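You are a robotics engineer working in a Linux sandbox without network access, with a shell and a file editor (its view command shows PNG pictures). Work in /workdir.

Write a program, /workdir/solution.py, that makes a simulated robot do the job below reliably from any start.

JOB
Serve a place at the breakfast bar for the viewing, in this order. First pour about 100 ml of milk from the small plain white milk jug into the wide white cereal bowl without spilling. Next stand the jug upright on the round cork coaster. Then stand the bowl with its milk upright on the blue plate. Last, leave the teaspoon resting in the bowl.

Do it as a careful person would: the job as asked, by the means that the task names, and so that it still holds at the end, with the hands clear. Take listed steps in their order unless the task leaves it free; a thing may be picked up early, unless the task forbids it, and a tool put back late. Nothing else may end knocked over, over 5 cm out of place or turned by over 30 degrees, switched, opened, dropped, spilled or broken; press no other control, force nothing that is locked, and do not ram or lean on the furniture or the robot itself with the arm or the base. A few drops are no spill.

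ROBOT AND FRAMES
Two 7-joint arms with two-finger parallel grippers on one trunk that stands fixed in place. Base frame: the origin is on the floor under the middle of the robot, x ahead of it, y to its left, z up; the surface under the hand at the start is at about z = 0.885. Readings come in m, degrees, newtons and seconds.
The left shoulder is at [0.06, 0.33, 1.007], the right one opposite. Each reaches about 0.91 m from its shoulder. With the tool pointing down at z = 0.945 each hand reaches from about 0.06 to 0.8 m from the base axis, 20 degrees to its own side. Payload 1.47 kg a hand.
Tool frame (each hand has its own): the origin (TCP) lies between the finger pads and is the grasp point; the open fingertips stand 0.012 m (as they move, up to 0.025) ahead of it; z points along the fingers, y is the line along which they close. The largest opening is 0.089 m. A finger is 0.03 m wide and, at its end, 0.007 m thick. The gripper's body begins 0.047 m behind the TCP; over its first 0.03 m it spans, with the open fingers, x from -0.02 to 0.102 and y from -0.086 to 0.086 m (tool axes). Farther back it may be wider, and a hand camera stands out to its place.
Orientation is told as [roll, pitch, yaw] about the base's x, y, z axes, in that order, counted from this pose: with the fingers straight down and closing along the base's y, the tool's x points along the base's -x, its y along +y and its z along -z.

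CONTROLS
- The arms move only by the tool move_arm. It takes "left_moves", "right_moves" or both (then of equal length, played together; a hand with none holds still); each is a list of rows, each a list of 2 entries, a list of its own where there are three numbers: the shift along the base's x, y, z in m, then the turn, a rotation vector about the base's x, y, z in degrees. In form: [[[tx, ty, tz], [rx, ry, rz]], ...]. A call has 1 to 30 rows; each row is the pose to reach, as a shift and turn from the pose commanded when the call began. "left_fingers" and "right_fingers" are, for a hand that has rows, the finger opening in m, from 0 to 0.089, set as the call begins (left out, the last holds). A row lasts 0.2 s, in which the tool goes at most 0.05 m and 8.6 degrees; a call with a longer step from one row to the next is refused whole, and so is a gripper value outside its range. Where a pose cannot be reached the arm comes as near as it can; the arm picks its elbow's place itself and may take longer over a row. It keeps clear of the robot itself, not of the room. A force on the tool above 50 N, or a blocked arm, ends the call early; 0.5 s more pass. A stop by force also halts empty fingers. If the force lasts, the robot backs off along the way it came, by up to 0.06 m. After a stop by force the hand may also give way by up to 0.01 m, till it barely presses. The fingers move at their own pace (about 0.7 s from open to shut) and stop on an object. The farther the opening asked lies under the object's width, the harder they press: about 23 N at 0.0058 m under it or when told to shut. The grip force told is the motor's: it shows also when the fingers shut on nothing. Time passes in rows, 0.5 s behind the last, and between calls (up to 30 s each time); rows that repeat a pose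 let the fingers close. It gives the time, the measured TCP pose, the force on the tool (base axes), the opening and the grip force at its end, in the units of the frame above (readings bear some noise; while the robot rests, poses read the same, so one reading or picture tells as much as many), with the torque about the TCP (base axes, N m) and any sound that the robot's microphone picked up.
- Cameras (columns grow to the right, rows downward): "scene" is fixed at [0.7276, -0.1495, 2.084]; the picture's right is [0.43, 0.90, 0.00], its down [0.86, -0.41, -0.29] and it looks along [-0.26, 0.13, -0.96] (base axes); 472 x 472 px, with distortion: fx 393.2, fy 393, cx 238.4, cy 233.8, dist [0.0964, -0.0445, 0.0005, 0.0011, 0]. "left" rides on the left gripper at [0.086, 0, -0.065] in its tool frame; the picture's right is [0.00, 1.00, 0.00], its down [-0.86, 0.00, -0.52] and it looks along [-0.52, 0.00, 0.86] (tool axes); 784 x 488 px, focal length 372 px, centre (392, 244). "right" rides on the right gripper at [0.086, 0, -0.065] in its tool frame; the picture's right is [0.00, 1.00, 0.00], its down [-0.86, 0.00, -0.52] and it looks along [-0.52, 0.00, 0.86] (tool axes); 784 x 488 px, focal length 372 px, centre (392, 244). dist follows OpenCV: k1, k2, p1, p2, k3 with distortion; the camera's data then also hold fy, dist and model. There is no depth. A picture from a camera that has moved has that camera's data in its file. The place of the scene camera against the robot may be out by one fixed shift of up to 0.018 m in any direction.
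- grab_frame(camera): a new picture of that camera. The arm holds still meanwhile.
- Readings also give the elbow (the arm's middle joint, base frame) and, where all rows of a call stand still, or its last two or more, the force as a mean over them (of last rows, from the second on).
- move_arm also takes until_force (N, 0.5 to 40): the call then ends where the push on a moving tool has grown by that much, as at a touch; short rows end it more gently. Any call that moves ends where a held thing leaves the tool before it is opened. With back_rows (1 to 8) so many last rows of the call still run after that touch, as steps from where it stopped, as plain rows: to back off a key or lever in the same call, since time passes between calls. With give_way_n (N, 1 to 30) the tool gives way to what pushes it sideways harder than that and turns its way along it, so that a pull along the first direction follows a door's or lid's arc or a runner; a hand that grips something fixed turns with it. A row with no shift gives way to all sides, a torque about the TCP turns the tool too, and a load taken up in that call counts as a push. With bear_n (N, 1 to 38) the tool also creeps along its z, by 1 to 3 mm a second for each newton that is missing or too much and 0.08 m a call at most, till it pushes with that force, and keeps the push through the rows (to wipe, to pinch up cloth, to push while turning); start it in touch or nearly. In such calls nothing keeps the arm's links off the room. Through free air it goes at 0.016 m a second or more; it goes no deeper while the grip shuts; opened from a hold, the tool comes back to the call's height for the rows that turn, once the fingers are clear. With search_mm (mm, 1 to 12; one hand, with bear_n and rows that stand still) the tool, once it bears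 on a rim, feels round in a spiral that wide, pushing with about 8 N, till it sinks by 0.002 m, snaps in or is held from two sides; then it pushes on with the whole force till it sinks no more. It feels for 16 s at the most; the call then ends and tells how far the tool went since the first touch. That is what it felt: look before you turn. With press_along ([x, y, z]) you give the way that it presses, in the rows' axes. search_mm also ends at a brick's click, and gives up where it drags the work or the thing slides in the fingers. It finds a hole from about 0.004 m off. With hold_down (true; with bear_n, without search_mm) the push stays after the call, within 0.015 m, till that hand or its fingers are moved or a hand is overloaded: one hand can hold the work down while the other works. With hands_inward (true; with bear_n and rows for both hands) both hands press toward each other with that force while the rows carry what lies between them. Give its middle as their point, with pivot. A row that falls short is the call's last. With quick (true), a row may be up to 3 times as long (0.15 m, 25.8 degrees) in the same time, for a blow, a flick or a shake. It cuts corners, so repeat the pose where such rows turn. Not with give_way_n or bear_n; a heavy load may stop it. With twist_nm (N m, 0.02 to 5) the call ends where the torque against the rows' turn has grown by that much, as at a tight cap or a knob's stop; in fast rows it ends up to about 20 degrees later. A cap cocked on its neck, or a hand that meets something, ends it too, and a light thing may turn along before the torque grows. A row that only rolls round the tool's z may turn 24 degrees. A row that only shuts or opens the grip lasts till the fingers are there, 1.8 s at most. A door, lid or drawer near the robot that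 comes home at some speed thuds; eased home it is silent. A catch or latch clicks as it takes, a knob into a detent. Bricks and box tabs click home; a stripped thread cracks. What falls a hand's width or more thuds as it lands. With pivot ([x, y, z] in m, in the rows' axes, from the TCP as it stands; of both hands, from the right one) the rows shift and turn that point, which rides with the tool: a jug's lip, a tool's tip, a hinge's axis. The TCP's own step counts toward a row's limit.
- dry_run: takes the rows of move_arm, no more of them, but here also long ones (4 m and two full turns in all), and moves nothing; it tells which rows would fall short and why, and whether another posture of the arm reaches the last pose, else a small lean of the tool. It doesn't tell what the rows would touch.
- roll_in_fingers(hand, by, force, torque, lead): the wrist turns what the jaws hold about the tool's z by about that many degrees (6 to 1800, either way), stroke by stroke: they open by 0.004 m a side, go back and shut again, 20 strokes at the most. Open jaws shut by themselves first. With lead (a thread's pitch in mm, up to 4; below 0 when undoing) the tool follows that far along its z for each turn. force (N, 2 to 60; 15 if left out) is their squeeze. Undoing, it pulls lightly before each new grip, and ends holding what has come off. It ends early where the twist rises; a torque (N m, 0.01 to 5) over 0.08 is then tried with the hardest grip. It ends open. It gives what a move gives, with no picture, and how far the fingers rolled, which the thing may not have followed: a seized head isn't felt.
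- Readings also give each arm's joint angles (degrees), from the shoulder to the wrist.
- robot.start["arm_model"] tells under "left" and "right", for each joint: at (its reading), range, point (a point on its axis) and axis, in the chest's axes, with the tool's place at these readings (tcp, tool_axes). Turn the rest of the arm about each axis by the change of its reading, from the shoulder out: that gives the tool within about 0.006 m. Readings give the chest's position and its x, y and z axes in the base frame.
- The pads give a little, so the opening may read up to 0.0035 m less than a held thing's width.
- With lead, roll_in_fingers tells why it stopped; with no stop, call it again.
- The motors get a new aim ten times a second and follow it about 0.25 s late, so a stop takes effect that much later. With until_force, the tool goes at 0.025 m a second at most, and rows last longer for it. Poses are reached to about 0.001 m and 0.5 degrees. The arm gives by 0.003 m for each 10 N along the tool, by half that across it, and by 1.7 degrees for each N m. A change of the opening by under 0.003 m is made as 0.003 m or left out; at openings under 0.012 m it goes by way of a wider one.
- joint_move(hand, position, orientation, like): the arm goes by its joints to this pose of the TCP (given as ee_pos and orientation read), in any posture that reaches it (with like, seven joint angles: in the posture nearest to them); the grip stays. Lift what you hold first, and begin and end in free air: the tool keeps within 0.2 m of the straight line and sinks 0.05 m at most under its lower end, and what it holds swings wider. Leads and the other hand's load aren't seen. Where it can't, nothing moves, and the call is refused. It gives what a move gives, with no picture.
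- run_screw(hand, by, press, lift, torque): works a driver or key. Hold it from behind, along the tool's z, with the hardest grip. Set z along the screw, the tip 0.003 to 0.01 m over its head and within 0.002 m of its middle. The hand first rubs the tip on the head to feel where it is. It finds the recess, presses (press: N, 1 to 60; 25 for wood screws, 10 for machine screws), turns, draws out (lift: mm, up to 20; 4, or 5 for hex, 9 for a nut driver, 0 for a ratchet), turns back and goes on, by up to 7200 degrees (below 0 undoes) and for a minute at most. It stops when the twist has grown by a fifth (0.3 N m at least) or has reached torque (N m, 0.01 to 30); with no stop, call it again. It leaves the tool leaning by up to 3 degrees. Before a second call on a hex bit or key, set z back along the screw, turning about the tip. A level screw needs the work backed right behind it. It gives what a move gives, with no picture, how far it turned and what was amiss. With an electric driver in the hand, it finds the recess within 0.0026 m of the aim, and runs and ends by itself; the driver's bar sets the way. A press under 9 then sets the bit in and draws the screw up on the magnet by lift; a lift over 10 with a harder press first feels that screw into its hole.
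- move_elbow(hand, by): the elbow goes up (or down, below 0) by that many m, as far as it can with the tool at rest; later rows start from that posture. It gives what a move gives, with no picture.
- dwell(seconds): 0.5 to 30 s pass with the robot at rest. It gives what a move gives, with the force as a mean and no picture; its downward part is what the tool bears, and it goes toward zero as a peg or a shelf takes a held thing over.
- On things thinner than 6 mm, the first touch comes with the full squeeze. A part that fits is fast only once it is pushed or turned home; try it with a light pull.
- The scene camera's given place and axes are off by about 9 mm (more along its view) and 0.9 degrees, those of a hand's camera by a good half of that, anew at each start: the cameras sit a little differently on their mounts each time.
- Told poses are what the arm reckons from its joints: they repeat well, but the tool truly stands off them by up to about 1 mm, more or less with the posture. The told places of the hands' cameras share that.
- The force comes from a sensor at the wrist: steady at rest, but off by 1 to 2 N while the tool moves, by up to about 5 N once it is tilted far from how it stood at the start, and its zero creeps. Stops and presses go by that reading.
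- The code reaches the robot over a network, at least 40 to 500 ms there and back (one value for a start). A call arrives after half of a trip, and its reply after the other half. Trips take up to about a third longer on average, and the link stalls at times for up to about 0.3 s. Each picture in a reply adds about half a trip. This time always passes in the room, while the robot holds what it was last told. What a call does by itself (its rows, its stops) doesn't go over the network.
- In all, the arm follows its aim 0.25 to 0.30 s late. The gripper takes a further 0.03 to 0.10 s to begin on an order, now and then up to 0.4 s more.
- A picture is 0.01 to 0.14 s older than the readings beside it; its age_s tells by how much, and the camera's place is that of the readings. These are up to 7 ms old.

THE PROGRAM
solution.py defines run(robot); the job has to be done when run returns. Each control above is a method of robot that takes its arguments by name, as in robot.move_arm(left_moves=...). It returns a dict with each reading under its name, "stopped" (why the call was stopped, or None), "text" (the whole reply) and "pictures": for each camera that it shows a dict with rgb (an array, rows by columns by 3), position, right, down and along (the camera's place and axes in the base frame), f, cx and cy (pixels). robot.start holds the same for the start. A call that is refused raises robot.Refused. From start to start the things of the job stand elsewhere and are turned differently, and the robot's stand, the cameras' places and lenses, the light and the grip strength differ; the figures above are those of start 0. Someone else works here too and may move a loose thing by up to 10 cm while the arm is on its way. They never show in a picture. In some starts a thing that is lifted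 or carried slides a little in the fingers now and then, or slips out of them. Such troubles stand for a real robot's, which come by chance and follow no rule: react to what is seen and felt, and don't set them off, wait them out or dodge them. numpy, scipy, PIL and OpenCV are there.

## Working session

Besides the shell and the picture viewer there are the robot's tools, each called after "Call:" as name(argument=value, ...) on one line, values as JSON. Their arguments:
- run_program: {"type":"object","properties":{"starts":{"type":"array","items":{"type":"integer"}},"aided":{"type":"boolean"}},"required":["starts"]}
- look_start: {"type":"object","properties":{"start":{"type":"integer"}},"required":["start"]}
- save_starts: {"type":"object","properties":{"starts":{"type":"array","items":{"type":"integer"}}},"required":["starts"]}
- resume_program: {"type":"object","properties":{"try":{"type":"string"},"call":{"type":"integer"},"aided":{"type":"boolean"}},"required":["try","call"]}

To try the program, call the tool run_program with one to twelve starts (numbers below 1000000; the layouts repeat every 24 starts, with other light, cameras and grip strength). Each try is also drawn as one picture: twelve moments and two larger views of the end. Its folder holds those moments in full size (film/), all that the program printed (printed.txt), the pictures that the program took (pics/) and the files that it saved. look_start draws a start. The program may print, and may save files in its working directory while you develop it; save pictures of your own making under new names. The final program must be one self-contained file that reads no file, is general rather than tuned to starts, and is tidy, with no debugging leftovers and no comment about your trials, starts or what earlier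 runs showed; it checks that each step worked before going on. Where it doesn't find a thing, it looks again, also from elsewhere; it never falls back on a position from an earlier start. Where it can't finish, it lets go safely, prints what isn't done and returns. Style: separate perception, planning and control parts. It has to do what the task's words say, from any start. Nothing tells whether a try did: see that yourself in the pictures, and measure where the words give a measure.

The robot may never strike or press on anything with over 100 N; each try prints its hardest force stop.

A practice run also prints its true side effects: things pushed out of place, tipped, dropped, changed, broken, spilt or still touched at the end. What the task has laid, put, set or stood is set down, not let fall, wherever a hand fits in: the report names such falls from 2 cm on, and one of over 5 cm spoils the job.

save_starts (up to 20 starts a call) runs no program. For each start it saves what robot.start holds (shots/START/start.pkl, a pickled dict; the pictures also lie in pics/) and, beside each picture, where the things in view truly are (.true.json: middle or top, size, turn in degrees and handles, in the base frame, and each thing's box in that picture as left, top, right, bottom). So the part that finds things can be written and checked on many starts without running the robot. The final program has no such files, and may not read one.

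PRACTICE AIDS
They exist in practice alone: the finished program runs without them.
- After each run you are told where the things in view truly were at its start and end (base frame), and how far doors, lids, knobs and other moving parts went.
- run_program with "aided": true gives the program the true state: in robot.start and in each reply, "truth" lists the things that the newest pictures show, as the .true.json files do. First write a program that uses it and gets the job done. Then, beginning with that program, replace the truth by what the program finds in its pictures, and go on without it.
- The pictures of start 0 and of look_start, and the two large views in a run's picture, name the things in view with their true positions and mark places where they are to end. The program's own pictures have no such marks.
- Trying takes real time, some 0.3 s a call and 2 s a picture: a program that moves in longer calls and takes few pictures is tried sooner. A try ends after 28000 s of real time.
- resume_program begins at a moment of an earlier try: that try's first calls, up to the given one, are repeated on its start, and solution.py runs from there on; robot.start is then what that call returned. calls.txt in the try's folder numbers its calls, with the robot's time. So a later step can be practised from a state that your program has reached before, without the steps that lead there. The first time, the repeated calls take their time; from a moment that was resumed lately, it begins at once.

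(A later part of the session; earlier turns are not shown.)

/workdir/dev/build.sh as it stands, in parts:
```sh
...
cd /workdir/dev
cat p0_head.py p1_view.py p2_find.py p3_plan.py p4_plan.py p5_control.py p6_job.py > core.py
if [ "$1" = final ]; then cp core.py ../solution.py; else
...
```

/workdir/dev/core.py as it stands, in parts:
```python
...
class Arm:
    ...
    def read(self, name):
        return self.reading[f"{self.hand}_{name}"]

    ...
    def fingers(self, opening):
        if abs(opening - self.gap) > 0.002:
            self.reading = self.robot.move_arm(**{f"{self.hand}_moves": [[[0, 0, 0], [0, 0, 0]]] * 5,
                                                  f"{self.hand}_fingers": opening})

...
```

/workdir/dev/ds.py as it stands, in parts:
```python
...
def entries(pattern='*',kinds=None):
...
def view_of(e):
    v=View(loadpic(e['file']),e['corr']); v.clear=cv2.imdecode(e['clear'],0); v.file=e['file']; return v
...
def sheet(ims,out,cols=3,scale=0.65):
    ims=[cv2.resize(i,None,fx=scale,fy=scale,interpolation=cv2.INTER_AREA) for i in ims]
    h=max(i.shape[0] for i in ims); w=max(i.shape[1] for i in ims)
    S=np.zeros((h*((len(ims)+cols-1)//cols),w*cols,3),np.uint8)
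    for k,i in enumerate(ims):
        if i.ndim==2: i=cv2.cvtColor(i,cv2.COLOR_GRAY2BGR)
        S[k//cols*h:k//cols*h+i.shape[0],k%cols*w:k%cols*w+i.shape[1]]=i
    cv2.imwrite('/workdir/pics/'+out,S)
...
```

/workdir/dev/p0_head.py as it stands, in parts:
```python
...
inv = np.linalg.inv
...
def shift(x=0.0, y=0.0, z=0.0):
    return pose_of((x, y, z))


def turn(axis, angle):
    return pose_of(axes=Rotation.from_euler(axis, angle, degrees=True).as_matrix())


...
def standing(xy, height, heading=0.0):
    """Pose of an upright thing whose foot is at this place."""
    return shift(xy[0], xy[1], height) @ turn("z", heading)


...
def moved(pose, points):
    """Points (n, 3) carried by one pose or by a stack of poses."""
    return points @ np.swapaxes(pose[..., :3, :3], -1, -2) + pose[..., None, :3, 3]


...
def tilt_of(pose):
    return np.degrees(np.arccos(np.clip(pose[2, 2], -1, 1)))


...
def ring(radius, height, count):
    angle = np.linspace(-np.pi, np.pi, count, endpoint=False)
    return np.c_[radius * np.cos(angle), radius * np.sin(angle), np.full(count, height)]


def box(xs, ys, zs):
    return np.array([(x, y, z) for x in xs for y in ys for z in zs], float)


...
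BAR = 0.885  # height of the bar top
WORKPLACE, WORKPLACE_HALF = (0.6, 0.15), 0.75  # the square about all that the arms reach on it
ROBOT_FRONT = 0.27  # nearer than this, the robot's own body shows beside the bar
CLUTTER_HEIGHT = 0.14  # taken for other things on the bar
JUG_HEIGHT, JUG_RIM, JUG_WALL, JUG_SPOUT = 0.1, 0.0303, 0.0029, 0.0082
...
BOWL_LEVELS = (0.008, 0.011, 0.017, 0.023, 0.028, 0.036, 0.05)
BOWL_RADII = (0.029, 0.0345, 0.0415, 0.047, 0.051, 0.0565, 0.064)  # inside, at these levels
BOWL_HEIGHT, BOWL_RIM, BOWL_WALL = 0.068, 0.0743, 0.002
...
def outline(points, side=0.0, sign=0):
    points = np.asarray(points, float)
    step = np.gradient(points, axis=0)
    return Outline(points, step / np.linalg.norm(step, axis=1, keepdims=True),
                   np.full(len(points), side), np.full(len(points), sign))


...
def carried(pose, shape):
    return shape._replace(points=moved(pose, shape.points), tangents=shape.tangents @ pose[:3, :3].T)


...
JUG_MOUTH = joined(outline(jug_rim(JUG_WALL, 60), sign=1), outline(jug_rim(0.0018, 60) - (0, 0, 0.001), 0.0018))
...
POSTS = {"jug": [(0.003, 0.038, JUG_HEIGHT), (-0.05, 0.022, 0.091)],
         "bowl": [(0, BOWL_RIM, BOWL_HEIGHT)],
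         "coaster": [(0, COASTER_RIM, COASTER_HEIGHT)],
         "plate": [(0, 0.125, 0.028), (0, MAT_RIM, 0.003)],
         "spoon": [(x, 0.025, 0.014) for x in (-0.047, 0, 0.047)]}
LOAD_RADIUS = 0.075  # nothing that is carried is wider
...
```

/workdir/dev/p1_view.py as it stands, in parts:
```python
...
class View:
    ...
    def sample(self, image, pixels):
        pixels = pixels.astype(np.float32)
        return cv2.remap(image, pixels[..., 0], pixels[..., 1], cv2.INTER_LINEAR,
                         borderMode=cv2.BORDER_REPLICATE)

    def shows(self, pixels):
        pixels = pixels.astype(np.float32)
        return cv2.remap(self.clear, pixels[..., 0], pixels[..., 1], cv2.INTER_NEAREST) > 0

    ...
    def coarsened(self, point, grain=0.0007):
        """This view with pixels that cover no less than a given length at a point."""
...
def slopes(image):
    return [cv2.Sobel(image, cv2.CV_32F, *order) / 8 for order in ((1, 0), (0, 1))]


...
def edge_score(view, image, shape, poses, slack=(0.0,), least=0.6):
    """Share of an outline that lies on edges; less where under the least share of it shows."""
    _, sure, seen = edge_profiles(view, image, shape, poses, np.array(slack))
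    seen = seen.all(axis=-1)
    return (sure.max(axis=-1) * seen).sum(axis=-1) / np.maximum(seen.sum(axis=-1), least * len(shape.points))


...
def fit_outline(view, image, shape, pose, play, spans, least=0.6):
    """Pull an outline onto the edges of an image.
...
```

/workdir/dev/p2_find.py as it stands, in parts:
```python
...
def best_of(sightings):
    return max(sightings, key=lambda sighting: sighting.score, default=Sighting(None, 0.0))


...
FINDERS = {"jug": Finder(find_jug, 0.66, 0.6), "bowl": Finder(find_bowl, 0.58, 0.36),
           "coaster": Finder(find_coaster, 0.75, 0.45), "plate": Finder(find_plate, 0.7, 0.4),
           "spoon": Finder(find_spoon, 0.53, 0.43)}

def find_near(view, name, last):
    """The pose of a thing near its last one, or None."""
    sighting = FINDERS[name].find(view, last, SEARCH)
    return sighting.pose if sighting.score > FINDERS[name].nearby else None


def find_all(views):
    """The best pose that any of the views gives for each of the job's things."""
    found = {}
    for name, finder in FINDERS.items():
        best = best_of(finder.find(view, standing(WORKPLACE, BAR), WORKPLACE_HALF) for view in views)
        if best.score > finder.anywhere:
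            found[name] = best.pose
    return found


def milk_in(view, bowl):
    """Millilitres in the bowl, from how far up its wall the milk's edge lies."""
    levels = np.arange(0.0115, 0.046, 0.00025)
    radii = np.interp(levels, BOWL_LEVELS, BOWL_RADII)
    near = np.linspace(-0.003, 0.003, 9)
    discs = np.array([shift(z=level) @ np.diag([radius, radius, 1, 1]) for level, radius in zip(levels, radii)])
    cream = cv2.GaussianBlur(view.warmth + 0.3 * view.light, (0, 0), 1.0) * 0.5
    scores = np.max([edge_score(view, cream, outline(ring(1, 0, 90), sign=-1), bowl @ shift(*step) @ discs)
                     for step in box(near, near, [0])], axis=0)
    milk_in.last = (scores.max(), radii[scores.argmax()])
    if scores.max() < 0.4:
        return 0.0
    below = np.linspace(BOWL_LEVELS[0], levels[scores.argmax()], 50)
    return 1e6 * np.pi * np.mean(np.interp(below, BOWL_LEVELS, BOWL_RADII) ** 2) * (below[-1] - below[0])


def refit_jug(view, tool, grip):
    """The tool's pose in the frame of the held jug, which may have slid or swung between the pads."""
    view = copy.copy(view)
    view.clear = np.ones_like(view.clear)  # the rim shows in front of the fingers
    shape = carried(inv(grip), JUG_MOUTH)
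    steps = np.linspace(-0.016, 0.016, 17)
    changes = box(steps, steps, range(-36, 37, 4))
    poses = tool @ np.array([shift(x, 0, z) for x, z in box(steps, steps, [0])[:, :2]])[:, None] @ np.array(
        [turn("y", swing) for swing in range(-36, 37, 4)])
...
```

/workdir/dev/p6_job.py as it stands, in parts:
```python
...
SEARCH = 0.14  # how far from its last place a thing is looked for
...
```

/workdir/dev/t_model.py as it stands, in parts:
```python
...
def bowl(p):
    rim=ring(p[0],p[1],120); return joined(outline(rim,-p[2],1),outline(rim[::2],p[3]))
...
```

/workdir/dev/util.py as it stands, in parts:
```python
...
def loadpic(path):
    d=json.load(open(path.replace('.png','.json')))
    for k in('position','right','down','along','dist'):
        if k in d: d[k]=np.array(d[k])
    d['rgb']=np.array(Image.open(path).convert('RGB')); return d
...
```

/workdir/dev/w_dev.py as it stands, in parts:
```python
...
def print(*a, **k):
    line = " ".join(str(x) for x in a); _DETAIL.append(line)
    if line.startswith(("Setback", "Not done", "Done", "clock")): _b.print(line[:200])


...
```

```bash
cd /workdir/dev; cat p6_job.py w_dev.py ds.py
```

```text
# =============================================================================
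# The job
# =============================================================================

MILK = 100.0  # ml to pour
LOOKING_TILT = 20.0  # tilt of the jug at which the bowl shows past it
SEARCH = 0.14  # how far from its last place a thing is looked for
ATTEMPTS = 6

# How a thing is handled: its grips, the opening to come and go with, and the
# least and the greatest gap of the fingers on it.
Kind = namedtuple("Kind", "name grips opening gaps")
JUG = Kind("jug", jug_grips(), OPEN, (0.054, 0.074))
BOWL = Kind("bowl", bowl_grips(), 0.04, (0.003, 0.022))
SPOON = Kind("spoon", spoon_grips(), 0.03, (0.002, 0.014))


class Server:
    """Does the job step by step, with a look before and after each."""

    def __init__(self, robot):
        self.robot = robot
        self.arms = {hand: Arm(robot, hand) for hand in ("left", "right")}
        self.planner = Planner({hand: arm.chain for hand, arm in self.arms.items()})
        self.layout = None
        self.parked = set()
        self.load, self.hold = None, None  # the kind of thing in a hand, and how it is held
        self.room = JUG_HOLDS[0]  # the most milk that can still be in the jug
        self.poured = 0.0

    @property
    def holder(self):
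        return self.arms[self.hold.hand]

    # --- Moving an empty hand ---

    def rise(self, arm):
        if arm.pose[2, 3] < LOFT - 0.01:
            arm.glide(self.planner.raised(arm.hand, arm.pose, LOFT), speed=0.22)

    def park(self, arm):
        if arm.hand not in self.parked:
            self.rise(arm)
            arm.swing(parking_pose(arm.chain))
            self.parked.add(arm.hand)

    def travel(self, arm, goal):
        """Bring an empty, open hand to a pose from above, the other arm out of its way."""
        for other in self.arms.values():
            if other is not arm:
                self.park(other)
        self.parked.discard(arm.hand)
        self.rise(arm)
        arm.fingers(OPEN)
        if goal[2, 3] < LOFT:
            arm.swing(self.planner.raised(arm.hand, goal, LOFT))
            arm.glide(goal, speed=0.22)
        else:
            arm.swing(goal)

    # --- Looking ---

    def survey(self):
        """Find the job's things and whatever else is on the bar; from more places while one is missing."""
        views, found = [], {}
        for side_step in (0.0, 0.15, -0.15):
            for arm in self.arms.values():
                for pose in survey_poses(arm.chain, side_step):
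                    self.travel(arm, pose)
                    views.append(arm.view())
            found = find_all(views)
            if len(found) < len(FINDERS):
                self.park(self.arms["right"])
                scene = View(self.robot.grab_frame(camera="scene")["pictures"]["scene"])
                found = {**find_all([scene]), **found}
            if len(found) == len(FINDERS):
                self.layout = Layout(found, *map_bar(views, found))
                return
        raise OutOfSight("can't find the " + " and the ".join(set(FINDERS) - set(found)))

    def look(self, arm):
        """A view from a hand; what the hand holds is measured in it and then left out."""
        view = arm.view()
        if self.load:
            self.feel_load()
            self.hold = self.hold._replace(grip=refit_grip(view, self.load.name, arm.pose, self.hold.grip))
            view.hide(moved(arm.pose @ inv(self.hold.grip), HULLS[self.load.name]))
        return view

    def spot(self, view, name):
        """Note where a view shows a thing near its last place; tells whether it does."""
        last = self.layout.poses[name]
        sighting = FINDERS[name](view, last[:2, 3], SEARCH, last[2, 3])
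        if sighting:
            self.layout.poses[name] = sighting.pose
        return sighting is not None

    def locate(self, arm, name):
        """Find a thing from where the hand is, or else from higher up; tells whether it had stayed."""
        last = self.layout.poses[name]
        if self.spot(self.look(arm), name):
            return is_near(self.layout.poses[name], last)
        arm.glide(self.planner.raised(arm.hand, arm.pose, arm.pose[2, 3] + 0.1))
        if self.spot(self.look(arm), name):
            return False
        raise OutOfSight(f"the {name} isn't where it was")

    # --- Taking, carrying and setting down ---

    def feel_load(self):
        low, high = self.load.gaps
        if not low < self.holder.gap < high:
            raise Setback(f"the {self.load.name} isn't in the fingers")

    def pick(self, kind, hold):
        """Take a thing up; False if it stands otherwise than the hold was chosen for."""
        arm, poses = self.arms[hold.hand], self.layout.poses
        self.travel(arm, poses[kind.name] @ hold.grip @ shift(z=-FAR_LOOK))
        if not self.locate(arm, kind.name):
            return False
        arm.glide(poses[kind.name] @ hold.grip @ shift(z=-NEAR_LOOK))
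        if not self.locate(arm, kind.name):
            return False
        arm.fingers(kind.opening)
        arm.glide(poses[kind.name] @ hold.grip @ shift(z=-NEAR_LOOK + 0.005))
        for back in (NEAR_LOOK / 2, -0.006 if kind is SPOON else 0.0):
            seen = poses[kind.name]
            grasp = seen @ hold.grip
            touched = arm.glide(grasp @ shift(z=-back), until_force=3.0)
            blocked = touched and np.linalg.norm((arm.pose - grasp)[:3, 3]) > 0.008
            if not self.spot(self.look(arm), kind.name) or not is_near(poses[kind.name], seen) or blocked:
                arm.glide(arm.pose @ shift(z=back - NEAR_LOOK), speed=0.08)
                return False
        if touched:
            arm.glide(shift(z=0.0025) @ arm.pose)
        arm.fingers(0.0)
        self.load, self.hold = kind, hold._replace(grip=inv(poses[kind.name]) @ arm.pose)
        self.feel_load()
        arm.glide(shift(z=LIFT) @ arm.pose, speed=0.05)
        self.look(arm)
        return True

    def take(self, kind, aim_for):
        """Get a thing into a hand that can do what it is wanted for; gives the poses for that."""
        for _ in range(2 * ATTEMPTS):
            aim = aim_for(self.layout)
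            handling = self.planner.handling(kind, self.layout, aim, self.hold)
            if handling is None:
                raise Setback(f"no way to handle the {kind.name}")
            if self.load or self.pick(kind, handling.hold):
                if handling.stopover is None:
                    return aim.goals[handling.goal]
                self.stand_at(handling.stopover)
        raise Setback(f"can't get hold of the {kind.name}")

    def carry(self, goal):
        """Bring the load to a pose, level and no higher than the things on its way need."""
        arm, planner = self.holder, self.planner
        end = goal @ self.hold.grip
        if apart(arm.pose, end) > 0.03 or turned_by(arm.pose, end) > 20:
            height = planner.carrying_height(self.hold, arm.pose, end, self.layout.all_posts(self.load.name))
            for pose in (planner.raised(arm.hand, arm.pose, height), planner.raised(arm.hand, end, height)):
                if not np.allclose(pose, arm.pose, atol=0.003):
                    arm.glide(pose)
                    self.feel_load()
        if not np.allclose(end, arm.pose, atol=0.001):
            arm.glide(end, speed=0.12)
        self.feel_load()

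    def set_down(self, goal, force=3.0):
        """Lower the load from just over a pose until it stands, then let go and draw back."""
        arm = self.holder
        end = goal @ self.hold.grip
        for _ in range(4):
            before = arm.pose
            if not arm.glide(shift(z=-0.015) @ end, until_force=force):
                arm.glide(shift(z=LIFT) @ end)
                raise OutOfSight(f"nothing bears the {self.load.name}")
            if min(arm.pose[2, 3] - end[2, 3], before[2, 3] - arm.pose[2, 3]) < 0.004:
                break
        self.layout.poses[self.load.name] = goal
        self.let_go()

    def stand_at(self, pose):
        self.carry(shift(z=LIFT) @ pose)
        self.set_down(pose)

    def let_go(self):
        arm, kind = self.holder, self.load
        arm.fingers(kind.opening)
        self.load = self.hold = None
        arm.glide(arm.pose @ shift(z=-NEAR_LOOK), speed=0.1)
        arm.fingers(OPEN)
        arm.glide(self.planner.raised(arm.hand, arm.pose @ shift(z=-0.03), arm.pose[2, 3] + 0.06))

    def put_aside(self):
        """Stand the load on the nearest bare place that its arm reaches."""
        pose = self.planner.resting_place(self.load.name, self.layout, self.hold, self.holder.pose)
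        if pose is None:
            raise Setback(f"no place to put the {self.load.name} down")
        self.stand_at(pose)

    # --- The steps ---

    def tip(self, heading, start, end):
        """Tilt the jug about its lip, over the bowl."""
        count = int(np.clip(abs(end - start) / 3.2, 6, MOST_ROWS))
        poses = np.array([pouring(self.layout.poses["bowl"], heading, start + (end - start) * share)
                          for share in eased(count)]) @ self.hold.grip
        if end > start:
            self.holder.check_reach(poses)
        self.holder.follow(poses)

    def pour(self):
        """Tip the jug a little further each time, and measure the milk in the bowl in between."""
        heading = None
        for _ in range(3 * ATTEMPTS):
            if heading is None:
                upright = self.take(JUG, aim_to_pour)[0]
                self.carry(upright)
                if not self.locate(self.holder, "bowl"):
                    continue
                heading = heading_of(upright)
                self.tip(heading, 0, LOOKING_TILT)
            last, view = self.layout.poses["bowl"], self.look(self.holder)
            if not (self.spot(view, "bowl") and is_near(self.layout.poses["bowl"], last)):
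                self.level_load()
                heading = None
                continue
            self.poured = milk_in(view, self.layout.poses["bowl"])
            if self.poured > MILK - 7 or self.room < -10:
                self.tip(heading, LOOKING_TILT, 0)
                if self.poured > MILK - 15:
                    return
                break
            room = self.room - min(MILK - self.poured, 60)
            tilt = np.interp(-room, np.negative(JUG_HOLDS), JUG_TILTS)
            self.tip(heading, LOOKING_TILT, tilt)
            self.room = room
            self.holder.weight()
            self.robot.dwell(seconds=2.0)
            self.tip(heading, tilt, LOOKING_TILT)
            self.holder.weight()
        raise Setback(f"the bowl holds {self.poured:.0f} ml")

    def stand_on(self, kind, base, aim_for, behind):
        """Stand a thing on the middle of a base, seen from so far behind first."""
        for _ in range(ATTEMPTS):
            goal, above = self.take(kind, aim_for)
            arm, planned = self.holder, self.layout.poses[base]
            self.carry(self.planner.vantage(self.hold, goal, behind))
            if not self.locate(arm, base):
                continue
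            seen = self.layout.poses[base]
            goal, above = (shift(*(seen - planned)[:2, 3]) @ pose for pose in (goal, above))
            self.carry(above)
            if self.spot(self.look(arm), base) and not is_near(self.layout.poses[base], seen):
                continue
            self.carry(above)
            self.set_down(goal)
            view = self.look(arm)
            self.spot(view, base)
            if not self.spot(view, kind.name):
                self.locate(arm, kind.name)
            if apart(self.layout.poses[kind.name], self.layout.poses[base]) < 0.024:
                return
        raise Setback(f"the {kind.name} isn't on the {base}")

    def stand_jug(self):
        self.stand_on(JUG, "coaster", aim_at_coaster, 0.09)

    def stand_bowl(self):
        self.stand_on(BOWL, "plate", aim_at_plate, 0.0)

    def leave_spoon(self):
        for _ in range(ATTEMPTS):
            resting, above = self.take(SPOON, aim_into_bowl)
            arm, planned = self.holder, self.layout.poses["bowl"]
            self.carry(above)
            if not self.locate(arm, "bowl"):
                continue
            resting = shift(*(self.layout.poses["bowl"] - planned)[:2, 3]) @ resting
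            arm.glide(shift(z=0.04) @ resting @ self.hold.grip)
            self.feel_load()
            self.set_down(resting, force=1.5)
            view = self.look(arm)
            if self.spot(view, "bowl") and shows_spoon_in(view, self.layout.poses["bowl"]):
                return
            raise OutOfSight("the spoon doesn't show in the bowl")
        raise Setback("the bowl doesn't stay in its place")

    # --- Setbacks ---

    def level_load(self):
        """Turn the load upright where it is."""
        arm = self.holder
        pose = arm.pose @ inv(self.hold.grip)
        if tilt_of(pose) > 5:
            upright = standing(pose[:2, 3], pose[2, 3] + 0.01, bearing(pose[:3, 1]) - 90)
            arm.glide(upright @ self.hold.grip)

    def recover(self, setback):
        """Come to a state from which a step can begin anew."""
        if isinstance(setback, OutOfReach):
            self.planner.shunned.append((setback.hand, setback.pose))
        if self.load:
            self.holder.weight()
            low, high = self.load.gaps
            if low < self.holder.gap < high:
                self.level_load()
            else:
                self.let_go()
        if isinstance(setback, OutOfSight):
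            if self.load:
                self.put_aside()
            self.survey()

    def attempt(self, step):
        """Try a step until it has worked; gives the last setback if it never does."""
        setback = None
        for _ in range(ATTEMPTS):
            try:
                if setback:
                    self.recover(setback)
                if self.layout is None:
                    self.survey()
                step()
                return None
            except (Setback, self.robot.Refused) as error:
                setback = error
                print(f"Setback: {error}")
        return setback

    def withdraw(self):
        """Put down what is still held, and take both hands clear."""
        if self.load:
            self.level_load()
            self.put_aside()
        for arm in self.arms.values():
            self.park(arm)


def run(robot):
    server = Server(robot)
    steps = [("pour the milk into the bowl", server.pour),
             ("stand the jug on the coaster", server.stand_jug),
             ("stand the bowl on the plate", server.stand_bowl),
             ("leave the spoon in the bowl", server.leave_spoon)]
    while steps and server.attempt(steps[0][1]) is None:
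        steps.pop(0)
    if server.attempt(server.withdraw):
        print("Not done: take the hands clear")
    for text, _ in steps:
        print(f"Not done: {text}")
    if not steps:
        print(f"Done, with about {server.poured:.0f} ml of milk in the bowl")


# ---- development wrapper ----
import pickle as _pk, time as _time
np.set_printoptions(precision=4, suppress=True, linewidth=170)
_NAMES = {"jug": "milk jug", "bowl": "cereal bowl", "coaster": "coaster", "plate": "side plate", "spoon": "teaspoon"}
_S = {"truth": {}, "n": 0, "log": [], "clock": 0, "calls": 0}
_run = run
import builtins as _b
_DETAIL = []
def print(*a, **k):
    line = " ".join(str(x) for x in a); _DETAIL.append(line)
    if line.startswith(("Setback", "Not done", "Done", "clock")): _b.print(line[:200])


class _Proxy:
    def __init__(s, r):
        s._r = r; s.start = r.start; s.Refused = r.Refused
    def __getattr__(s, k):
        f = getattr(s._r, k)
        def g(**a):
            _S["calls"] += 1
            try:
                r = f(**a)
            except s.Refused as e:
                print("   REFUSED", k, str(e)[:300]); raise
            _S["clock"] = r.get("clock", _S["clock"])
            if k == "grab_frame":
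                _S["n"] += 1
                _S["truth"] = {t["name"]: t for t in r.get("truth", []) if "size" in t}
            if k == "dry_run" and "fall short" in r["text"]:
                print("   DRY", r["text"][:400])
            if r.get("stopped") and "as much as was asked" not in r["stopped"]:
                print("   STOPPED", r["stopped"][:300])
            for l in r["text"].split("\n"):
                if "sound" in l or "heard" in l: print("   ", _S["clock"], l[:200])
            return r
        return g


def _true_pose(name, t):
    if name == "jug":
        return standing(t["centre"], t["foot_top_z"][0], t["yaw"] + 180) @ shift(0.016)
    return standing(t["centre"], BAR if name in ("plate", "coaster") else t["foot_top_z"][0], t["yaw"] if name == "spoon" else 0)


_vinit = View.__init__
def _v(self, picture, correction=np.eye(4)):
    _vinit(self, picture, correction); self.n = _S["n"]; self.truth = _S["truth"]; self.corr = correction
View.__init__ = _v


def _rec(kind, view, *args, out=None):
    _S["log"].append(dict(kind=kind, n=view.n, corr=view.corr, clear=cv2.imencode(".png", view.clear)[1], args=args, truth=view.truth, out=out))


def _fmt(p):
    return f"({p[0,3]:.4f},{p[1,3]:.4f},{p[2,3]:.3f}) h{heading_of(p):.0f}"


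def _wrap_finder(name, f):
    def g(view, centre, half, foot):
        t = view.truth.get(_NAMES[name]); T = _true_pose(name, t) if t else None
        if USE_TRUTH:
            r = Sighting(T, 1.0) if t and np.abs(T[:2, 3] - centre).max() < half else None
        else:
            r = f(view, centre, half, foot)
        _rec(name, view, np.array(centre), half, foot, out=r and tuple(r))
        if half < 0.5 or (r and not USE_TRUTH):
            print(f"   [{_S['calls']}] pic{view.n} {name}:", f"{_fmt(r.pose)} s{r.score:.2f} d{np.linalg.norm(r.pose[:2,3]-centre)*1000:.0f}" if r else None,
                  f"err {(r.pose-T)[:3,3]*1000} {wrapped(heading_of(r.pose)-heading_of(T)):.0f}" if r and t and not USE_TRUTH else "")
        return r
    return g


for _k in FINDERS:
    FINDERS[_k] = _wrap_finder(_k, FINDERS[_k])

_milk = milk_in
def milk_in(view, bowl):
    v = _milk(view, bowl); _rec("milk", view, bowl, out=v); print(f"   pic{view.n} MILK {v:.1f}", np.array(getattr(_milk, "last", getattr(milk_in, "last", 0)))); return v
_refit = refit_grip
def refit_grip(view, name, tool, grip):
    g = _refit(view, name, tool, grip); _rec("grip", view, name, tool, grip, out=g)
    d = inv(grip) @ g; t = view.truth.get(_NAMES[name])
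    print(f"   pic{view.n} grip {name} change {d[:3,3]*1000} {Rotation.from_matrix(d[:3,:3]).as_rotvec(degrees=True).round(1)} tilt {tilt_of(tool@inv(g)):.0f} z {(tool@inv(g))[2,3]:.3f}", (t["tilt"], t["foot_top_z"]) if t else "")
    return g
_sp = shows_spoon_in
def shows_spoon_in(view, bowl):
    r = _sp(view, bowl); _rec("inbowl", view, bowl, out=r); print(f"   pic{view.n} spoon in bowl", r); return r
_map = map_bar
def map_bar(views, poses):
    r = _map(views, poses); _S["log"].append(dict(kind="map", ns=[v.n for v in views], poses=dict(poses))); print("   map", len(r[0]), len(r[1])); return r

_handling = Planner.handling
def _h(self, kind, layout, aim, held=None):
    p = _handling(self, kind, layout, aim, held)
    if p:
        z = p.hold.grip[:3, 2]
        print(f"[{_S['calls']}] t={_S['clock']:.0f} PLAN {kind.name} {p.hold.hand} pitch {-np.degrees(np.arcsin(z[2])):.0f} skew {bearing(z):.0f}",
              "stop " + _fmt(p.stopover) if p.stopover is not None else "goal " + _fmt(aim.goals[p.goal][0]))
    return p
Planner.handling = _h

_fingers = Arm.fingers
def _f(self, opening):
    if opening == 0: _S["w0"] = self.weight() if WEIGH else 0
    _fingers(self, opening)
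    if opening == 0: print(f"   [{_S['calls']}] shut gap {self.gap:.4f} force {self.read('finger_force')} F {self.read('force')} z {self.pose[2,3]:.4f}")
Arm.fingers = _f
_pick = Server.pick
def _p(self, kind, hold):
    r = _pick(self, kind, hold)
    if r and WEIGH: print(f"   WEIGHT up {kind.name} {self.holder.weight() - _S['w0']:.2f} gap {self.holder.gap}")
    return r
Server.pick = _p
_sd = Server.set_down
def _s(self, goal, force=3.0):
    arm = self.holder; name = self.load.name; w = arm.weight() if WEIGH else 0; _S["end"] = goal @ self.hold.grip; _S["w1"] = w
    _sd(self, goal, force)
Server.set_down = _s
_lg = Server.let_go
def _l(self):
    arm = self.holder; kind = self.load
    if "end" in _S: print(f"   [{_S['calls']}] release {kind.name} dz {(arm.pose[2,3]-_S['end'][2,3])*1000:.1f} gap {arm.gap}")
    if WEIGH and "end" in _S:
        arm.fingers(kind.opening); print(f"   WEIGHT down {kind.name} {_S['w1'] - arm.weight():.2f}")
    _S.pop("end", None); _lg(self)
Server.let_go = _l
_carry = Planner.carrying_height
def _c(self, hold, start, goal, posts):
    h = _carry(self, hold, start, goal, posts); print(f"   carry foot height {h - hold.grip[2,3] - BAR:.3f}"); return h
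Planner.carrying_height = _c


def run(robot):
    t0 = _time.process_time()
    try:
        if SURVEY_ONLY: Server(_Proxy(robot)).survey()
        else: _run(_Proxy(robot))
    finally:
        _pk.dump(_S["log"], open("log.pkl", "wb"))
        print(f"clock {_S['clock']} calls {_S['calls']} pics {_S['n']} cpu {_time.process_time()-t0:.0f}")
        open("detail.txt", "w").write("\n".join(_DETAIL) + "\n")
import glob,pickle,os,sys,time,json
import numpy as np,cv2
from util import loadpic
NAMES = {"jug": "milk jug", "bowl": "cereal bowl", "coaster": "coaster", "plate": "side plate", "spoon": "teaspoon"}
def load_core():
    g={}
    exec(''.join(open(f'/workdir/dev/{p}.py').read() for p in ['p0_head','p1_view','p2_find','p3_plan','p4_plan']),g); return g
globals().update(load_core())
np.set_printoptions(precision=4,suppress=True,linewidth=170)
def pics(run):
    return [x for x in sorted(glob.glob(run+'/pics/*.png'),key=lambda p:int(os.path.basename(p).split('_')[0])) if '/000_' not in x]
def entries(pattern='*',kinds=None):
    for run in sorted(glob.glob('/workdir/runs/'+pattern)):
        if not os.path.exists(run+'/log.pkl'): continue
        P=pics(run)
        for e in pickle.load(open(run+'/log.pkl','rb')):
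            if kinds and e['kind'] not in kinds: continue
            e['run']=run; e['name']=os.path.basename(run)
            if 'n' in e:
                if e['n']>len(P): continue
                e['file']=P[e['n']-1]
            yield e
def view_of(e):
    v=View(loadpic(e['file']),e['corr']); v.clear=cv2.imdecode(e['clear'],0); v.file=e['file']; return v
def true_pose(name,t):
    if name == "jug":
        return standing(t["centre"], t["foot_top_z"][0], t["yaw"] + 180) @ shift(0.0175)
    return standing(t["centre"], BAR if name in ("plate", "coaster") else t["foot_top_z"][0], t["yaw"] if name == "spoon" else 0)
def draw(v,items,file=None):
    im=cv2.cvtColor(loadpic(v.file)['rgb'],cv2.COLOR_RGB2BGR).copy()
    im[v.clear==0]=im[v.clear==0]//2+np.array([40,0,0],np.uint8)
    for pts,col in items:
        for p in v.pixels(pts): cv2.circle(im,(int(round(p[0]*8)),int(round(p[1]*8))),8,col,-1,cv2.LINE_AA,3)
    return im
def sheet(ims,out,cols=3,scale=0.65):
    ims=[cv2.resize(i,None,fx=scale,fy=scale,interpolation=cv2.INTER_AREA) for i in ims]
    h=max(i.shape[0] for i in ims); w=max(i.shape[1] for i in ims)
    S=np.zeros((h*((len(ims)+cols-1)//cols),w*cols,3),np.uint8)
    for k,i in enumerate(ims):
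        if i.ndim==2: i=cv2.cvtColor(i,cv2.COLOR_GRAY2BGR)
        S[k//cols*h:k//cols*h+i.shape[0],k%cols*w:k%cols*w+i.shape[1]]=i
    cv2.imwrite('/workdir/pics/'+out,S)
def crop(v,c,half,pts=(),size=240,stretch=True,text=''):
    im=cv2.cvtColor(loadpic(v.file)['rgb'],cv2.COLOR_RGB2BGR)
    p=v.pixels(c); r=half/v.grain(c); k=size/2/r
    M=np.array([[k,0,size/2-k*p[0]],[0,k,size/2-k*p[1]]]); o=cv2.warpAffine(im,M,(size,size),flags=cv2.INTER_CUBIC)
    if stretch:
        m=cv2.warpAffine(v.clear,M,(size,size))>0; lo,hi=np.percentile(o[m],[10,99]) if m.any() else (0,255); o=np.clip((o-lo*.9)*255/(hi-lo*.9),0,255).astype(np.uint8).copy()
    for P,col in pts:
        for q in (v.pixels(P) if P.shape[1]==3 else P)@M[:,:2].T+M[:,2]: cv2.circle(o,tuple(np.round(q).astype(int)),0,col,-1)
    cv2.putText(o,text,(2,12),0,.42,(0,0,255),1)
    return o

def last_of(e,name,noise=0.002):
    if len(e['args'])==2: return e['args']
    c,half,foot=e['args']; t=e['truth'].get(NAMES[name]); rng=np.random.default_rng(e['n'])
    h=heading_of(true_pose(name,t))+rng.normal()*2 if t and half<.5 else 0
    return standing(c+rng.normal(size=2)*noise*(half<.5),foot,h),half
```

```bash
cd /workdir/dev; cat t_refit.py t_map.py; cat > /tmp/t1.py <<'E'
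import sys; sys.path.insert(0,'/workdir/dev')
from ds import *
last=None
for e in entries('00[89]*',['grip']):
    name,tool,grip=e['args']
    if name!='jug': continue
    v=view_of(e); t0=time.time(); g=refit_jug(v,tool,grip)
    rim=(inv(g)@shift(z=JUG_HEIGHT))[:3,3]   # tool frame
    d=grip[:3,:3]@(rim-(inv(grip)@shift(z=JUG_HEIGHT))[:3,3])
    t=e['truth'].get('milk jug')
    print(e['name'],e['n'],'rim d',(d*1000).round(1),'s%.2f'%refit_jug.last,'tilt plan %.0f'%tilt_of(tool@inv(grip)),'true',t and t['tilt'], 'gripz %.4f'%grip[2,3], '%.1fs'%(time.time()-t0))
E
python3 /tmp/t1.py 2>&1 | head -90
```

```text
from ds import *
for e in entries(sys.argv[1],['grip']):
    name,tool,grip=e['args']
    if name!='jug' or (e['name'][-2:]=='52' and e['n']>21) or (e['name']=='008_start48' and e['n']>13): continue
    v=view_of(e); t0=time.time(); g=refit_jug(v,tool,grip); t=e['truth'].get(NAMES[name]); P=tool@inv(g); P0=tool@inv(grip)
    dz=(moved(P,np.array([[-.0175,0,.05]]))[0,2]-np.mean(t['foot_top_z']))*1000 if t else 0
    print(e['name'][4:],e['n'],f's{refit_jug.last:.2f}',f'turn {turned_by(P,P0):.1f} tilt {tilt_of(P):.1f} vs',t and t['tilt'],f'dz {dz:.1f} dtcp {((g-grip)[:3,3]*1000).round(1)}',end=' | ')
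print(time.time()-t0)
from ds import *
ims=[]
for m in entries(sys.argv[1],['map']):
    E={e['n']:e for e in entries(m['name'],['jug']) if e['n'] in m['ns']}
    V=[view_of(E[n]) for n in m['ns']]; t0=time.time(); cl,bare=map_bar(V,m['poses'])
    seen,op,pl,tk,br=map_bar.last
    cell=.005; steps=np.arange(-WORKPLACE_HALF,WORKPLACE_HALF,cell); P=np.dstack([*np.meshgrid(steps+WORKPLACE[0],steps+WORKPLACE[1]),np.full((len(steps),)*2,BAR)])
    im=np.zeros(seen.shape+(3,)); w=np.zeros(seen.shape)+1e-6
    for v in V:
        px=v.pixels(P); s=v.shows(px); im+=v.sample(loadpic(v.file)['rgb'][...,::-1].copy(),px)*s[...,None]; w+=s
    im=(im/w[...,None]); im[tk>0]=im[tk>0]*.5+(0,0,120); im[br>0]=im[br>0]*.6+(0,90,0); im[seen&~op&(tk==0)]*=(1,.7,.7)
    im=np.clip(im,0,255).astype(np.uint8).transpose(1,0,2)[::-1,::-1].copy(); cv2.putText(im,m['name'][4:],(2,12),0,.4,(0,255,255),1); ims.append(im)
print(time.time()-t0); sheet(ims[-15:],'a.png',5,1.25)
008_start48 7 rim d [ 1.3 -0.   0.7] s0.84 tilt plan 0 true 0 gripz 0.0936 0.4s
008_start48 8 rim d [1.2 1.6 1.1] s0.93 tilt plan 0 true 0 gripz 0.0936 0.3s
008_start48 9 rim d [  8.3   0.1 -14.2] s0.77 tilt plan 20 true 8 gripz 0.0936 0.2s
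008_start48 10 rim d [ 6.6 -0.2 -5.2] s0.83 tilt plan 20 true 11 gripz 0.0936 0.2s
008_start48 11 rim d [ 6.9  0.8 -9.4] s0.83 tilt plan 21 true 15 gripz 0.0936 0.3s
008_start48 12 rim d [ 8.7 -0.4 -5.5] s0.84 tilt plan 20 true 15 gripz 0.0936 0.3s
008_start48 13 rim d [ 9.2  0.  -5.6] s0.83 tilt plan 20 true 16 gripz 0.0936 0.3s
008_start48 14 rim d [ 5.6 -0.2 -5.8] s0.85 tilt plan 0 true 15 gripz 0.0936 0.4s
008_start48 15 rim d [ 5.7  0.1 -5.2] s0.80 tilt plan 20 true 5 gripz 0.0936 0.3s
008_start48 16 rim d [11.5 -0.  -8.9] s0.84 tilt plan 0 true 15 gripz 0.0936 0.2s
008_start48 17 rim d [10.2 -0.2 -6.6] s0.76 tilt plan 20 true 6 gripz 0.0936 0.2s
008_start48 18 rim d [11.4  0.  -9.5] s0.82 tilt plan 0 true 14 gripz 0.0936 0.3s
008_start48 19 rim d [ 9.5 -0.5 -7.9] s0.75 tilt plan 20 true 6 gripz 0.0936 0.3s
008_start48 20 rim d [11.1  0.3 -9.4] s0.83 tilt plan 0 true 13 gripz 0.0936 0.3s
008_start48 21 rim d [ 9.4 -0.1 -7.6] s0.77 tilt plan 20 true 6 gripz 0.0936 0.4s
008_start48 22 rim d [10.9  0.  -9.6] s0.84 tilt plan 0 true 13 gripz 0.0936 0.3s
008_start48 23 rim d [10.  -1.  -9.2] s0.79 tilt plan 20 true 6 gripz 0.0936 0.3s
008_start51 7 rim d [-0.1  0.3 -1.2] s0.90 tilt plan 0 true 0 gripz 0.0917 0.2s
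008_start51 10 rim d [ 2.6 -0.3  1.6] s0.92 tilt plan 0 true 0 gripz 0.0915 0.2s
008_start51 11 rim d [ 1.9 -0.   1.5] s0.95 tilt plan 0 true 0 gripz 0.0915 0.3s
008_start51 12 rim d [ 2.5 -0.   1.4] s0.96 tilt plan 20 true 20 gripz 0.0915 0.2s
008_start51 13 rim d [3.  0.4 1.8] s0.96 tilt plan 20 true 20 gripz 0.0915 0.3s
008_start51 14 rim d [ 2.8 -0.   1.8] s0.95 tilt plan 20 true 20 gripz 0.0915 0.3s
008_start51 15 rim d [2.9 0.1 1.3] s0.94 tilt plan 20 true 20 gripz 0.0915 0.2s
008_start51 16 rim d [-0.4 -0.4  0.4] s0.90 tilt plan 0 true 0 gripz 0.0915 0.3s
008_start51 17 rim d [3.1 0.2 1.6] s0.90 tilt plan 0 true 0 gripz 0.0915 0.3s
009_start48 9 rim d [1.  0.6 1.1] s0.87 tilt plan 0 true 0 gripz 0.0886 0.2s
009_start48 10 rim d [1.1 1.7 0.9] s0.96 tilt plan 0 true 0 gripz 0.0886 0.3s
009_start48 11 rim d [1.1 1.9 1. ] s0.94 tilt plan 20 true 20 gripz 0.0886 0.3s
009_start48 12 rim d [0.8 1.6 1.4] s0.94 tilt plan 21 true 20 gripz 0.0886 0.3s
009_start48 13 rim d [1.  1.5 1.1] s0.93 tilt plan 20 true 20 gripz 0.0886 0.3s
009_start48 14 rim d [0.9 1.9 1.3] s0.90 tilt plan 20 true 20 gripz 0.0886 0.2s
009_start48 15 rim d [ 1.3  0.2 -1.9] s0.93 tilt plan 0 true 0 gripz 0.0886 0.2s
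009_start48 16 rim d [1.2 0.8 0.3] s0.88 tilt plan 0 true 0 gripz 0.0886 0.2s
009_start49 9 rim d [ 2.8 -1.   0.8] s0.90 tilt plan 0 true 0 gripz 0.0888 0.2s
009_start49 10 rim d [ 0.8 -0.4  0.6] s0.92 tilt plan 0 true 0 gripz 0.0888 0.3s
009_start49 11 rim d [ 2.3 -1.5  1.7] s0.92 tilt plan 20 true 20 gripz 0.0888 0.3s
009_start49 12 rim d [ 0.9 -0.6  1.3] s0.89 tilt plan 20 true 18 gripz 0.0888 0.3s
009_start49 13 rim d [-0.3  0.1  0.9] s0.89 tilt plan 20 true 15 gripz 0.0888 0.3s
009_start49 14 rim d [-0.8  0.2  0.6] s0.89 tilt plan 20 true 16 gripz 0.0888 0.3s
009_start49 15 rim d [ 0.7 -0.1  1. ] s0.93 tilt plan 0 true 6 gripz 0.0888 0.3s
009_start49 16 rim d [ 1.1 -0.5  0.1] s0.84 tilt plan 0 true 6 gripz 0.0888 0.2s
009_start50 9 rim d [3.2 0.8 1.6] s0.93 tilt plan 0 true 0 gripz 0.0888 0.3s
009_start50 10 rim d [2.6 0.8 1.7] s0.95 tilt plan 0 true 0 gripz 0.0888 0.3s
009_start50 11 rim d [2.5 0.8 1.6] s0.95 tilt plan 20 true 20 gripz 0.0888 0.2s
009_start50 12 rim d [2.9 0.8 1.2] s0.96 tilt plan 21 true 21 gripz 0.0888 0.3s
009_start50 13 rim d [3.1 0.6 1.2] s0.95 tilt plan 20 true 20 gripz 0.0888 0.3s
009_start50 14 rim d [2.9 0.6 1. ] s0.95 tilt plan 20 true 20 gripz 0.0888 0.3s
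009_start50 15 rim d [3.2 1.4 1.8] s0.92 tilt plan 0 true 0 gripz 0.0888 0.3s
009_start50 16 rim d [3.1 0.9 1.2] s0.90 tilt plan 0 true 0 gripz 0.0888 0.4s
009_start52 9 rim d [-1.4  1.1 -0.7] s0.81 tilt plan 0 true 0 gripz 0.0998 0.3s
009_start52 14 rim d [3.3 0.3 2.1] s0.92 tilt plan 0 true 0 gripz 0.0891 0.3s
009_start52 15 rim d [ 2.6  0.1 -7.3] s0.90 tilt plan 0 true 3 gripz 0.0891 0.3s
009_start52 16 rim d [ 4.6  0.5 -7. ] s0.91 tilt plan 20 true 6 gripz 0.0891 0.3s
009_start52 17 rim d [ 9.   0.  -7.1] s0.88 tilt plan 20 true 8 gripz 0.0891 0.3s
009_start52 18 rim d [ 1.4  0.3 -7.1] s0.79 tilt plan 20 true 14 gripz 0.0891 0.3s
009_start52 19 rim d [10.6 -0.  -7.4] s0.79 tilt plan 20 true 14 gripz 0.0891 0.3s
009_start52 20 rim d [11.4  0.  -8.8] s0.82 tilt plan 20 true 14 gripz 0.0891 0.3s
009_start52 21 rim d [ 7.5  0.5 -8.6] s0.86 tilt plan 0 true 14 gripz 0.0891 0.3s
009_start52 22 rim d [ 8.1  0.6 -8.5] s0.88 tilt plan 20 true 5 gripz 0.0891 0.2s
009_start52 23 rim d [  9.9   0.8 -10.4] s0.81 tilt plan 0 true 14 gripz 0.0891 0.3s
009_start52 24 rim d [  6.3   0.1 -13.5] s0.88 tilt plan 20 true 6 gripz 0.0891 0.3s
009_start52 25 rim d [ 13.8   0.5 -15.1] s0.84 tilt plan 0 true 13 gripz 0.0891 0.3s
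009_start52 26 rim d [ 8.1  0.5 -8.5] s0.88 tilt plan 20 true 6 gripz 0.0891 0.3s
009_start52 27 rim d [ 13.3   0.8 -14.6] s0.84 tilt plan 0 true 13 gripz 0.0891 0.3s
009_start52 28 rim d [ 11.8  -0.1 -13.7] s0.80 tilt plan 20 true 6 gripz 0.0891 0.3s
009_start52 29 rim d [ 11.6  -0.1 -14.7] s0.82 tilt plan 0 true 13 gripz 0.0891 0.2s
009_start52 30 rim d [ 7.7  0.3 -8.7] s0.89 tilt plan 20 true 6 gripz 0.0891 0.3s
009_start54 9 rim d [ 0.7 -0.5  0.5] s0.86 tilt plan 0 true 0 gripz 0.0982 0.3s
009_start54 14 rim d [1.7 0.1 1.3] s0.91 tilt plan 0 true 0 gripz 0.0883 0.3s
009_start54 15 rim d [ 1.1 -0.4  1.4] s0.94 tilt plan 0 true 0 gripz 0.0883 0.3s
009_start54 16 rim d [ 0.9 -0.4  1.2] s0.93 tilt plan 20 true 20 gripz 0.0883 0.3s
009_start54 17 rim d [ 0.6 -0.3  0.7] s0.92 tilt plan 20 true 20 gripz 0.0883 0.3s
009_start54 18 rim d [ 1.  -0.2  1. ] s0.90 tilt plan 20 true 20 gripz 0.0883 0.3s
009_start54 19 rim d [ 0.8 -0.4  0.9] s0.91 tilt plan 20 true 20 gripz 0.0883 0.3s
009_start54 20 rim d [ 0.4 -1.1  1.8] s0.89 tilt plan 0 true 0 gripz 0.0883 0.3s
009_start54 21 rim d [ 0.3 -1.2  0.7] s0.87 tilt plan 0 true 0 gripz 0.0883 0.2s
009_start55 9 rim d [0.3 1.  1.2] s0.81 tilt plan 0 true 1 gripz 0.0988 0.3s
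009_start55 14 rim d [2.6 0.  0.9] s0.87 tilt plan 0 true 0 gripz 0.0896 0.3s
009_start55 15 rim d [2.  0.1 0.9] s0.93 tilt plan 0 true 0 gripz 0.0896 0.3s
009_start55 16 rim d [ 1.6 -0.1  0. ] s0.86 tilt plan 20 true 20 gripz 0.0896 0.3s
009_start55 17 rim d [1.6 0.5 0.4] s0.86 tilt plan 20 true 20 gripz 0.0896 0.3s
009_start55 18 rim d [2.2 0.  0.6] s0.85 tilt plan 20 true 20 gripz 0.0896 0.3s
009_start55 19 rim d [1.6 0.5 0.4] s0.83 tilt plan 20 true 20 gripz 0.0896 0.3s
009_start55 20 rim d [ 2.  -0.1  0.5] s0.89 tilt plan 0 true 0 gripz 0.0896 0.3s
009_start55 21 rim d [ 5.  -0.4  0.8] s0.89 tilt plan 0 true 0 gripz 0.0896 0.3s
```

```bash
cd /workdir/dev; cp p2_find.py /tmp/p2_before.py; cp p6_job.py /tmp/p6_before.py; python3 - <<'E'
import re
s=open('p2_find.py').read()
i=s.index('def find_near(')
s=s[:i]+'''def find_near(view, name, last):
    """The pose of a thing near its last one, or None."""
    sighting = FINDERS[name].find(view, last, SEARCH)
    return sighting.pose if sighting.score > FINDERS[name].nearby else None


def find_all(views, names):
    """The best pose that any of the views gives for each of some things, where it can be trusted."""
    found = {}
    for name in names:
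        best = best_of(FINDERS[name].find(view, standing(WORKPLACE, BAR), WORKPLACE_HALF) for view in views)
        if best.score > FINDERS[name].anywhere:
            found[name] = best.pose
    return found


def milk_edge(view, bowl):
    """The level in the bowl at which a creamy disc ends, and how clearly that shows."""
    levels = np.arange(0.0115, 0.046, 0.00025)
    discs = np.array([shift(z=level) @ np.diag([radius, radius, 1, 1])
                      for level, radius in zip(levels, np.interp(levels, BOWL_LEVELS, BOWL_RADII))])
    cream = cv2.GaussianBlur(view.warmth + 0.3 * view.light, (0, 0), 1.0) * 0.5
    circle, steps = outline(ring(1, 0, 90), sign=-1), np.linspace(-0.003, 0.003, 9)
    scores = np.max([edge_score(view, cream, circle, bowl @ shift(*step) @ discs)
                     for step in box(steps, steps, [0])], axis=0)
    return levels[scores.argmax()], scores.max()


def milk_in(view, bowl):
    """Millilitres in the bowl, or None if no milk shows."""
    level, score = milk_edge(view, bowl)
    radii = np.interp(np.linspace(BOWL_LEVELS[0], level, 50), BOWL_LEVELS, BOWL_RADII)
    return 1e6 * np.pi * np.mean(radii ** 2) * (level - BOWL_LEVELS[0]) if score > 0.4 else None


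def jug_slide(view, tool, grip):
    """How far the mouth of the held jug has sunk between the fingers."""
    view = copy.copy(view)
    view.clear = np.ones_like(view.clear)  # the rim shows in front of the fingers
    coarse, near = (view.coarsened(tool[:3, 3], grain) for grain in (0.001, 0.0005))
    shape = carried(inv(grip), JUG_MOUTH)
    steps, swings = np.linspace(-0.016, 0.016, 17), range(-36, 37, 4)
    slides = np.array([shift(*step) for step in box(steps, [0], steps)])
    poses = (tool @ slides[:, None] @ np.array([turn("y", swing) for swing in swings])).reshape(-1, 4, 4)
    likely = edge_score(coarse, coarse.light, shape, poses) - np.abs(box(steps, steps, swings)) @ (2, 2, 0.001)
    best = best_of(fit_outline(near, near.light, shape, pose, [0.003, 0.0015, 0.003, 1, 4, 1], (4, 2.5, 2))
                   for pose in [tool, *poses[np.argsort(-likely)[:3]]])
    mouth = grip @ inv(tool) @ best.pose @ inv(grip) @ shift(z=JUG_HEIGHT)
    return JUG_HEIGHT - mouth[2, 3] if best.score > 0.5 else 0.0


def streak_in(view, bowl):
    """The contrast of a thin thing, dark or bright, that crosses the bowl's inside toward its rim."""
    near = view.coarsened(bowl[:3, 3] + (0, 0, BOWL_HEIGHT), 0.001)
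    pixels = near.pixels(np.array([moved(bowl, ring(radius, BOWL_HEIGHT, 400))
                                   for radius in np.linspace(0.04, 0.066, 14)]))
    light, seen = near.sample(near.light, pixels), near.shows(pixels)
    before, after = (light - np.roll(light, step, axis=1) for step in (8, -8))
    streak = np.maximum(np.minimum(before, after), -np.maximum(before, after))
    return np.median((streak * seen).max(axis=1))


def disc(radius, cell):
    size = 2 * round(radius / cell) + 1
    return cv2.getStructuringElement(cv2.MORPH_ELLIPSE, (size, size))


def bar_masks(views, xy, cell):
    """At places on the bar: whether only edges show there, and whether the plain bar does."""
    points = np.dstack([xy, np.full(xy.shape[:2], BAR)])
    edged, empty, plain = np.zeros((3, *xy.shape[:2]), bool)
    for view in views:
        pixels = view.pixels(points)
        slope = np.hypot(*slopes(cv2.GaussianBlur(view.light, (0, 0), 1.2)))
        slope = view.sample(cv2.dilate(slope, np.ones((5, 5), np.uint8)), pixels)
        smooth = view.shows(pixels) & (slope < 0.03)
        _, labels, sizes, _ = cv2.connectedComponentsWithStats(smooth.astype(np.uint8), connectivity=4)
        wide = smooth & (sizes[labels, cv2.CC_STAT_AREA] * cell ** 2 > 0.04)
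        edged |= view.shows(pixels) & (slope > 0.05)
        empty |= wide
        plain |= wide & (view.sample(view.light, pixels) > -0.3)
    return edged & ~empty & (xy[..., 0] > ROBOT_FRONT), plain


def map_bar(views, poses):
    """Where other things stand, as posts (x, y, radius, top), and places where the bar is bare."""
    cell = 0.005
    steps = np.arange(-WORKPLACE_HALF, WORKPLACE_HALF, cell)
    xy = np.stack(np.meshgrid(steps, steps), -1) + WORKPLACE
    edged, plain = bar_masks(views, xy, cell)
    for name, pose in poses.items():
        for x, radius, _ in POSTS[name]:
            edged &= np.linalg.norm(xy - (pose @ shift(x))[:2, 3], axis=2) > radius + 0.015
    solid = edged.astype(np.uint8)
    for operation, radius in ((cv2.MORPH_CLOSE, 0.03), (cv2.MORPH_OPEN, 0.03), (cv2.MORPH_CLOSE, 0.1)):
        solid = cv2.morphologyEx(solid, operation, disc(radius, cell))
    for contour in cv2.findContours(solid, cv2.RETR_EXTERNAL, cv2.CHAIN_APPROX_SIMPLE)[0]:
        cv2.fillConvexPoly(solid, cv2.convexHull(contour), 1)
    inward = cell * cv2.distanceTransform(solid, cv2.DIST_L2, 3)
    tops = BAR + np.minimum(0.06 + 1.5 * inward, CLUTTER_HEIGHT)
    clutter = np.dstack([xy, np.full(solid.shape, 0.028), tops])[::8, ::8][solid[::8, ::8] > 0]
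    bare = cv2.erode((plain & (solid == 0)).astype(np.uint8), disc(LOAD_RADIUS, cell))
    return clutter, xy[::4, ::4][bare[::4, ::4] > 0]
'''
open('p2_find.py','w').write(s)
E
cat > t_map.py <<'E'
from ds import *
ims=[]
for m in entries(sys.argv[1],['map']):
    E={e['n']:e for e in entries(m['name']) if e.get('n') in m['ns'] and 'clear' in e}
    V=[view_of(E[n]) for n in m['ns']]; t0=time.time(); cl,bare=map_bar(V,m['poses'])
    cell=.005; steps=np.arange(-WORKPLACE_HALF,WORKPLACE_HALF,cell); P=np.dstack([*np.meshgrid(steps+WORKPLACE[0],steps+WORKPLACE[1]),np.full((len(steps),)*2,BAR)])
    im=np.zeros(P.shape); w=np.zeros(P.shape[:2])+1e-6
    for v in V:
        px=v.pixels(P); s=v.shows(px); im+=v.sample(loadpic(v.file)['rgb'][...,::-1].copy(),px)*s[...,None]; w+=s
    im=np.clip(im/w[...,None],0,255).astype(np.uint8)
    px=lambda p:tuple(np.round((p[:2]-WORKPLACE+WORKPLACE_HALF)/cell).astype(int))
    for c in cl: cv2.circle(im,px(c),2,(0,0,255),-1)
    for c in bare: cv2.circle(im,px(c),0,(0,160,0),-1)
    im=im.transpose(1,0,2)[::-1,::-1].copy(); cv2.putText(im,m['name'][4:],(2,12),0,.4,(0,255,255),1); ims.append(im)
print(time.time()-t0); sheet(ims[-15:],'a.png',5,1.25)
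E
python3 t_map.py '0*'
```

```text
0.2050187587738037
```

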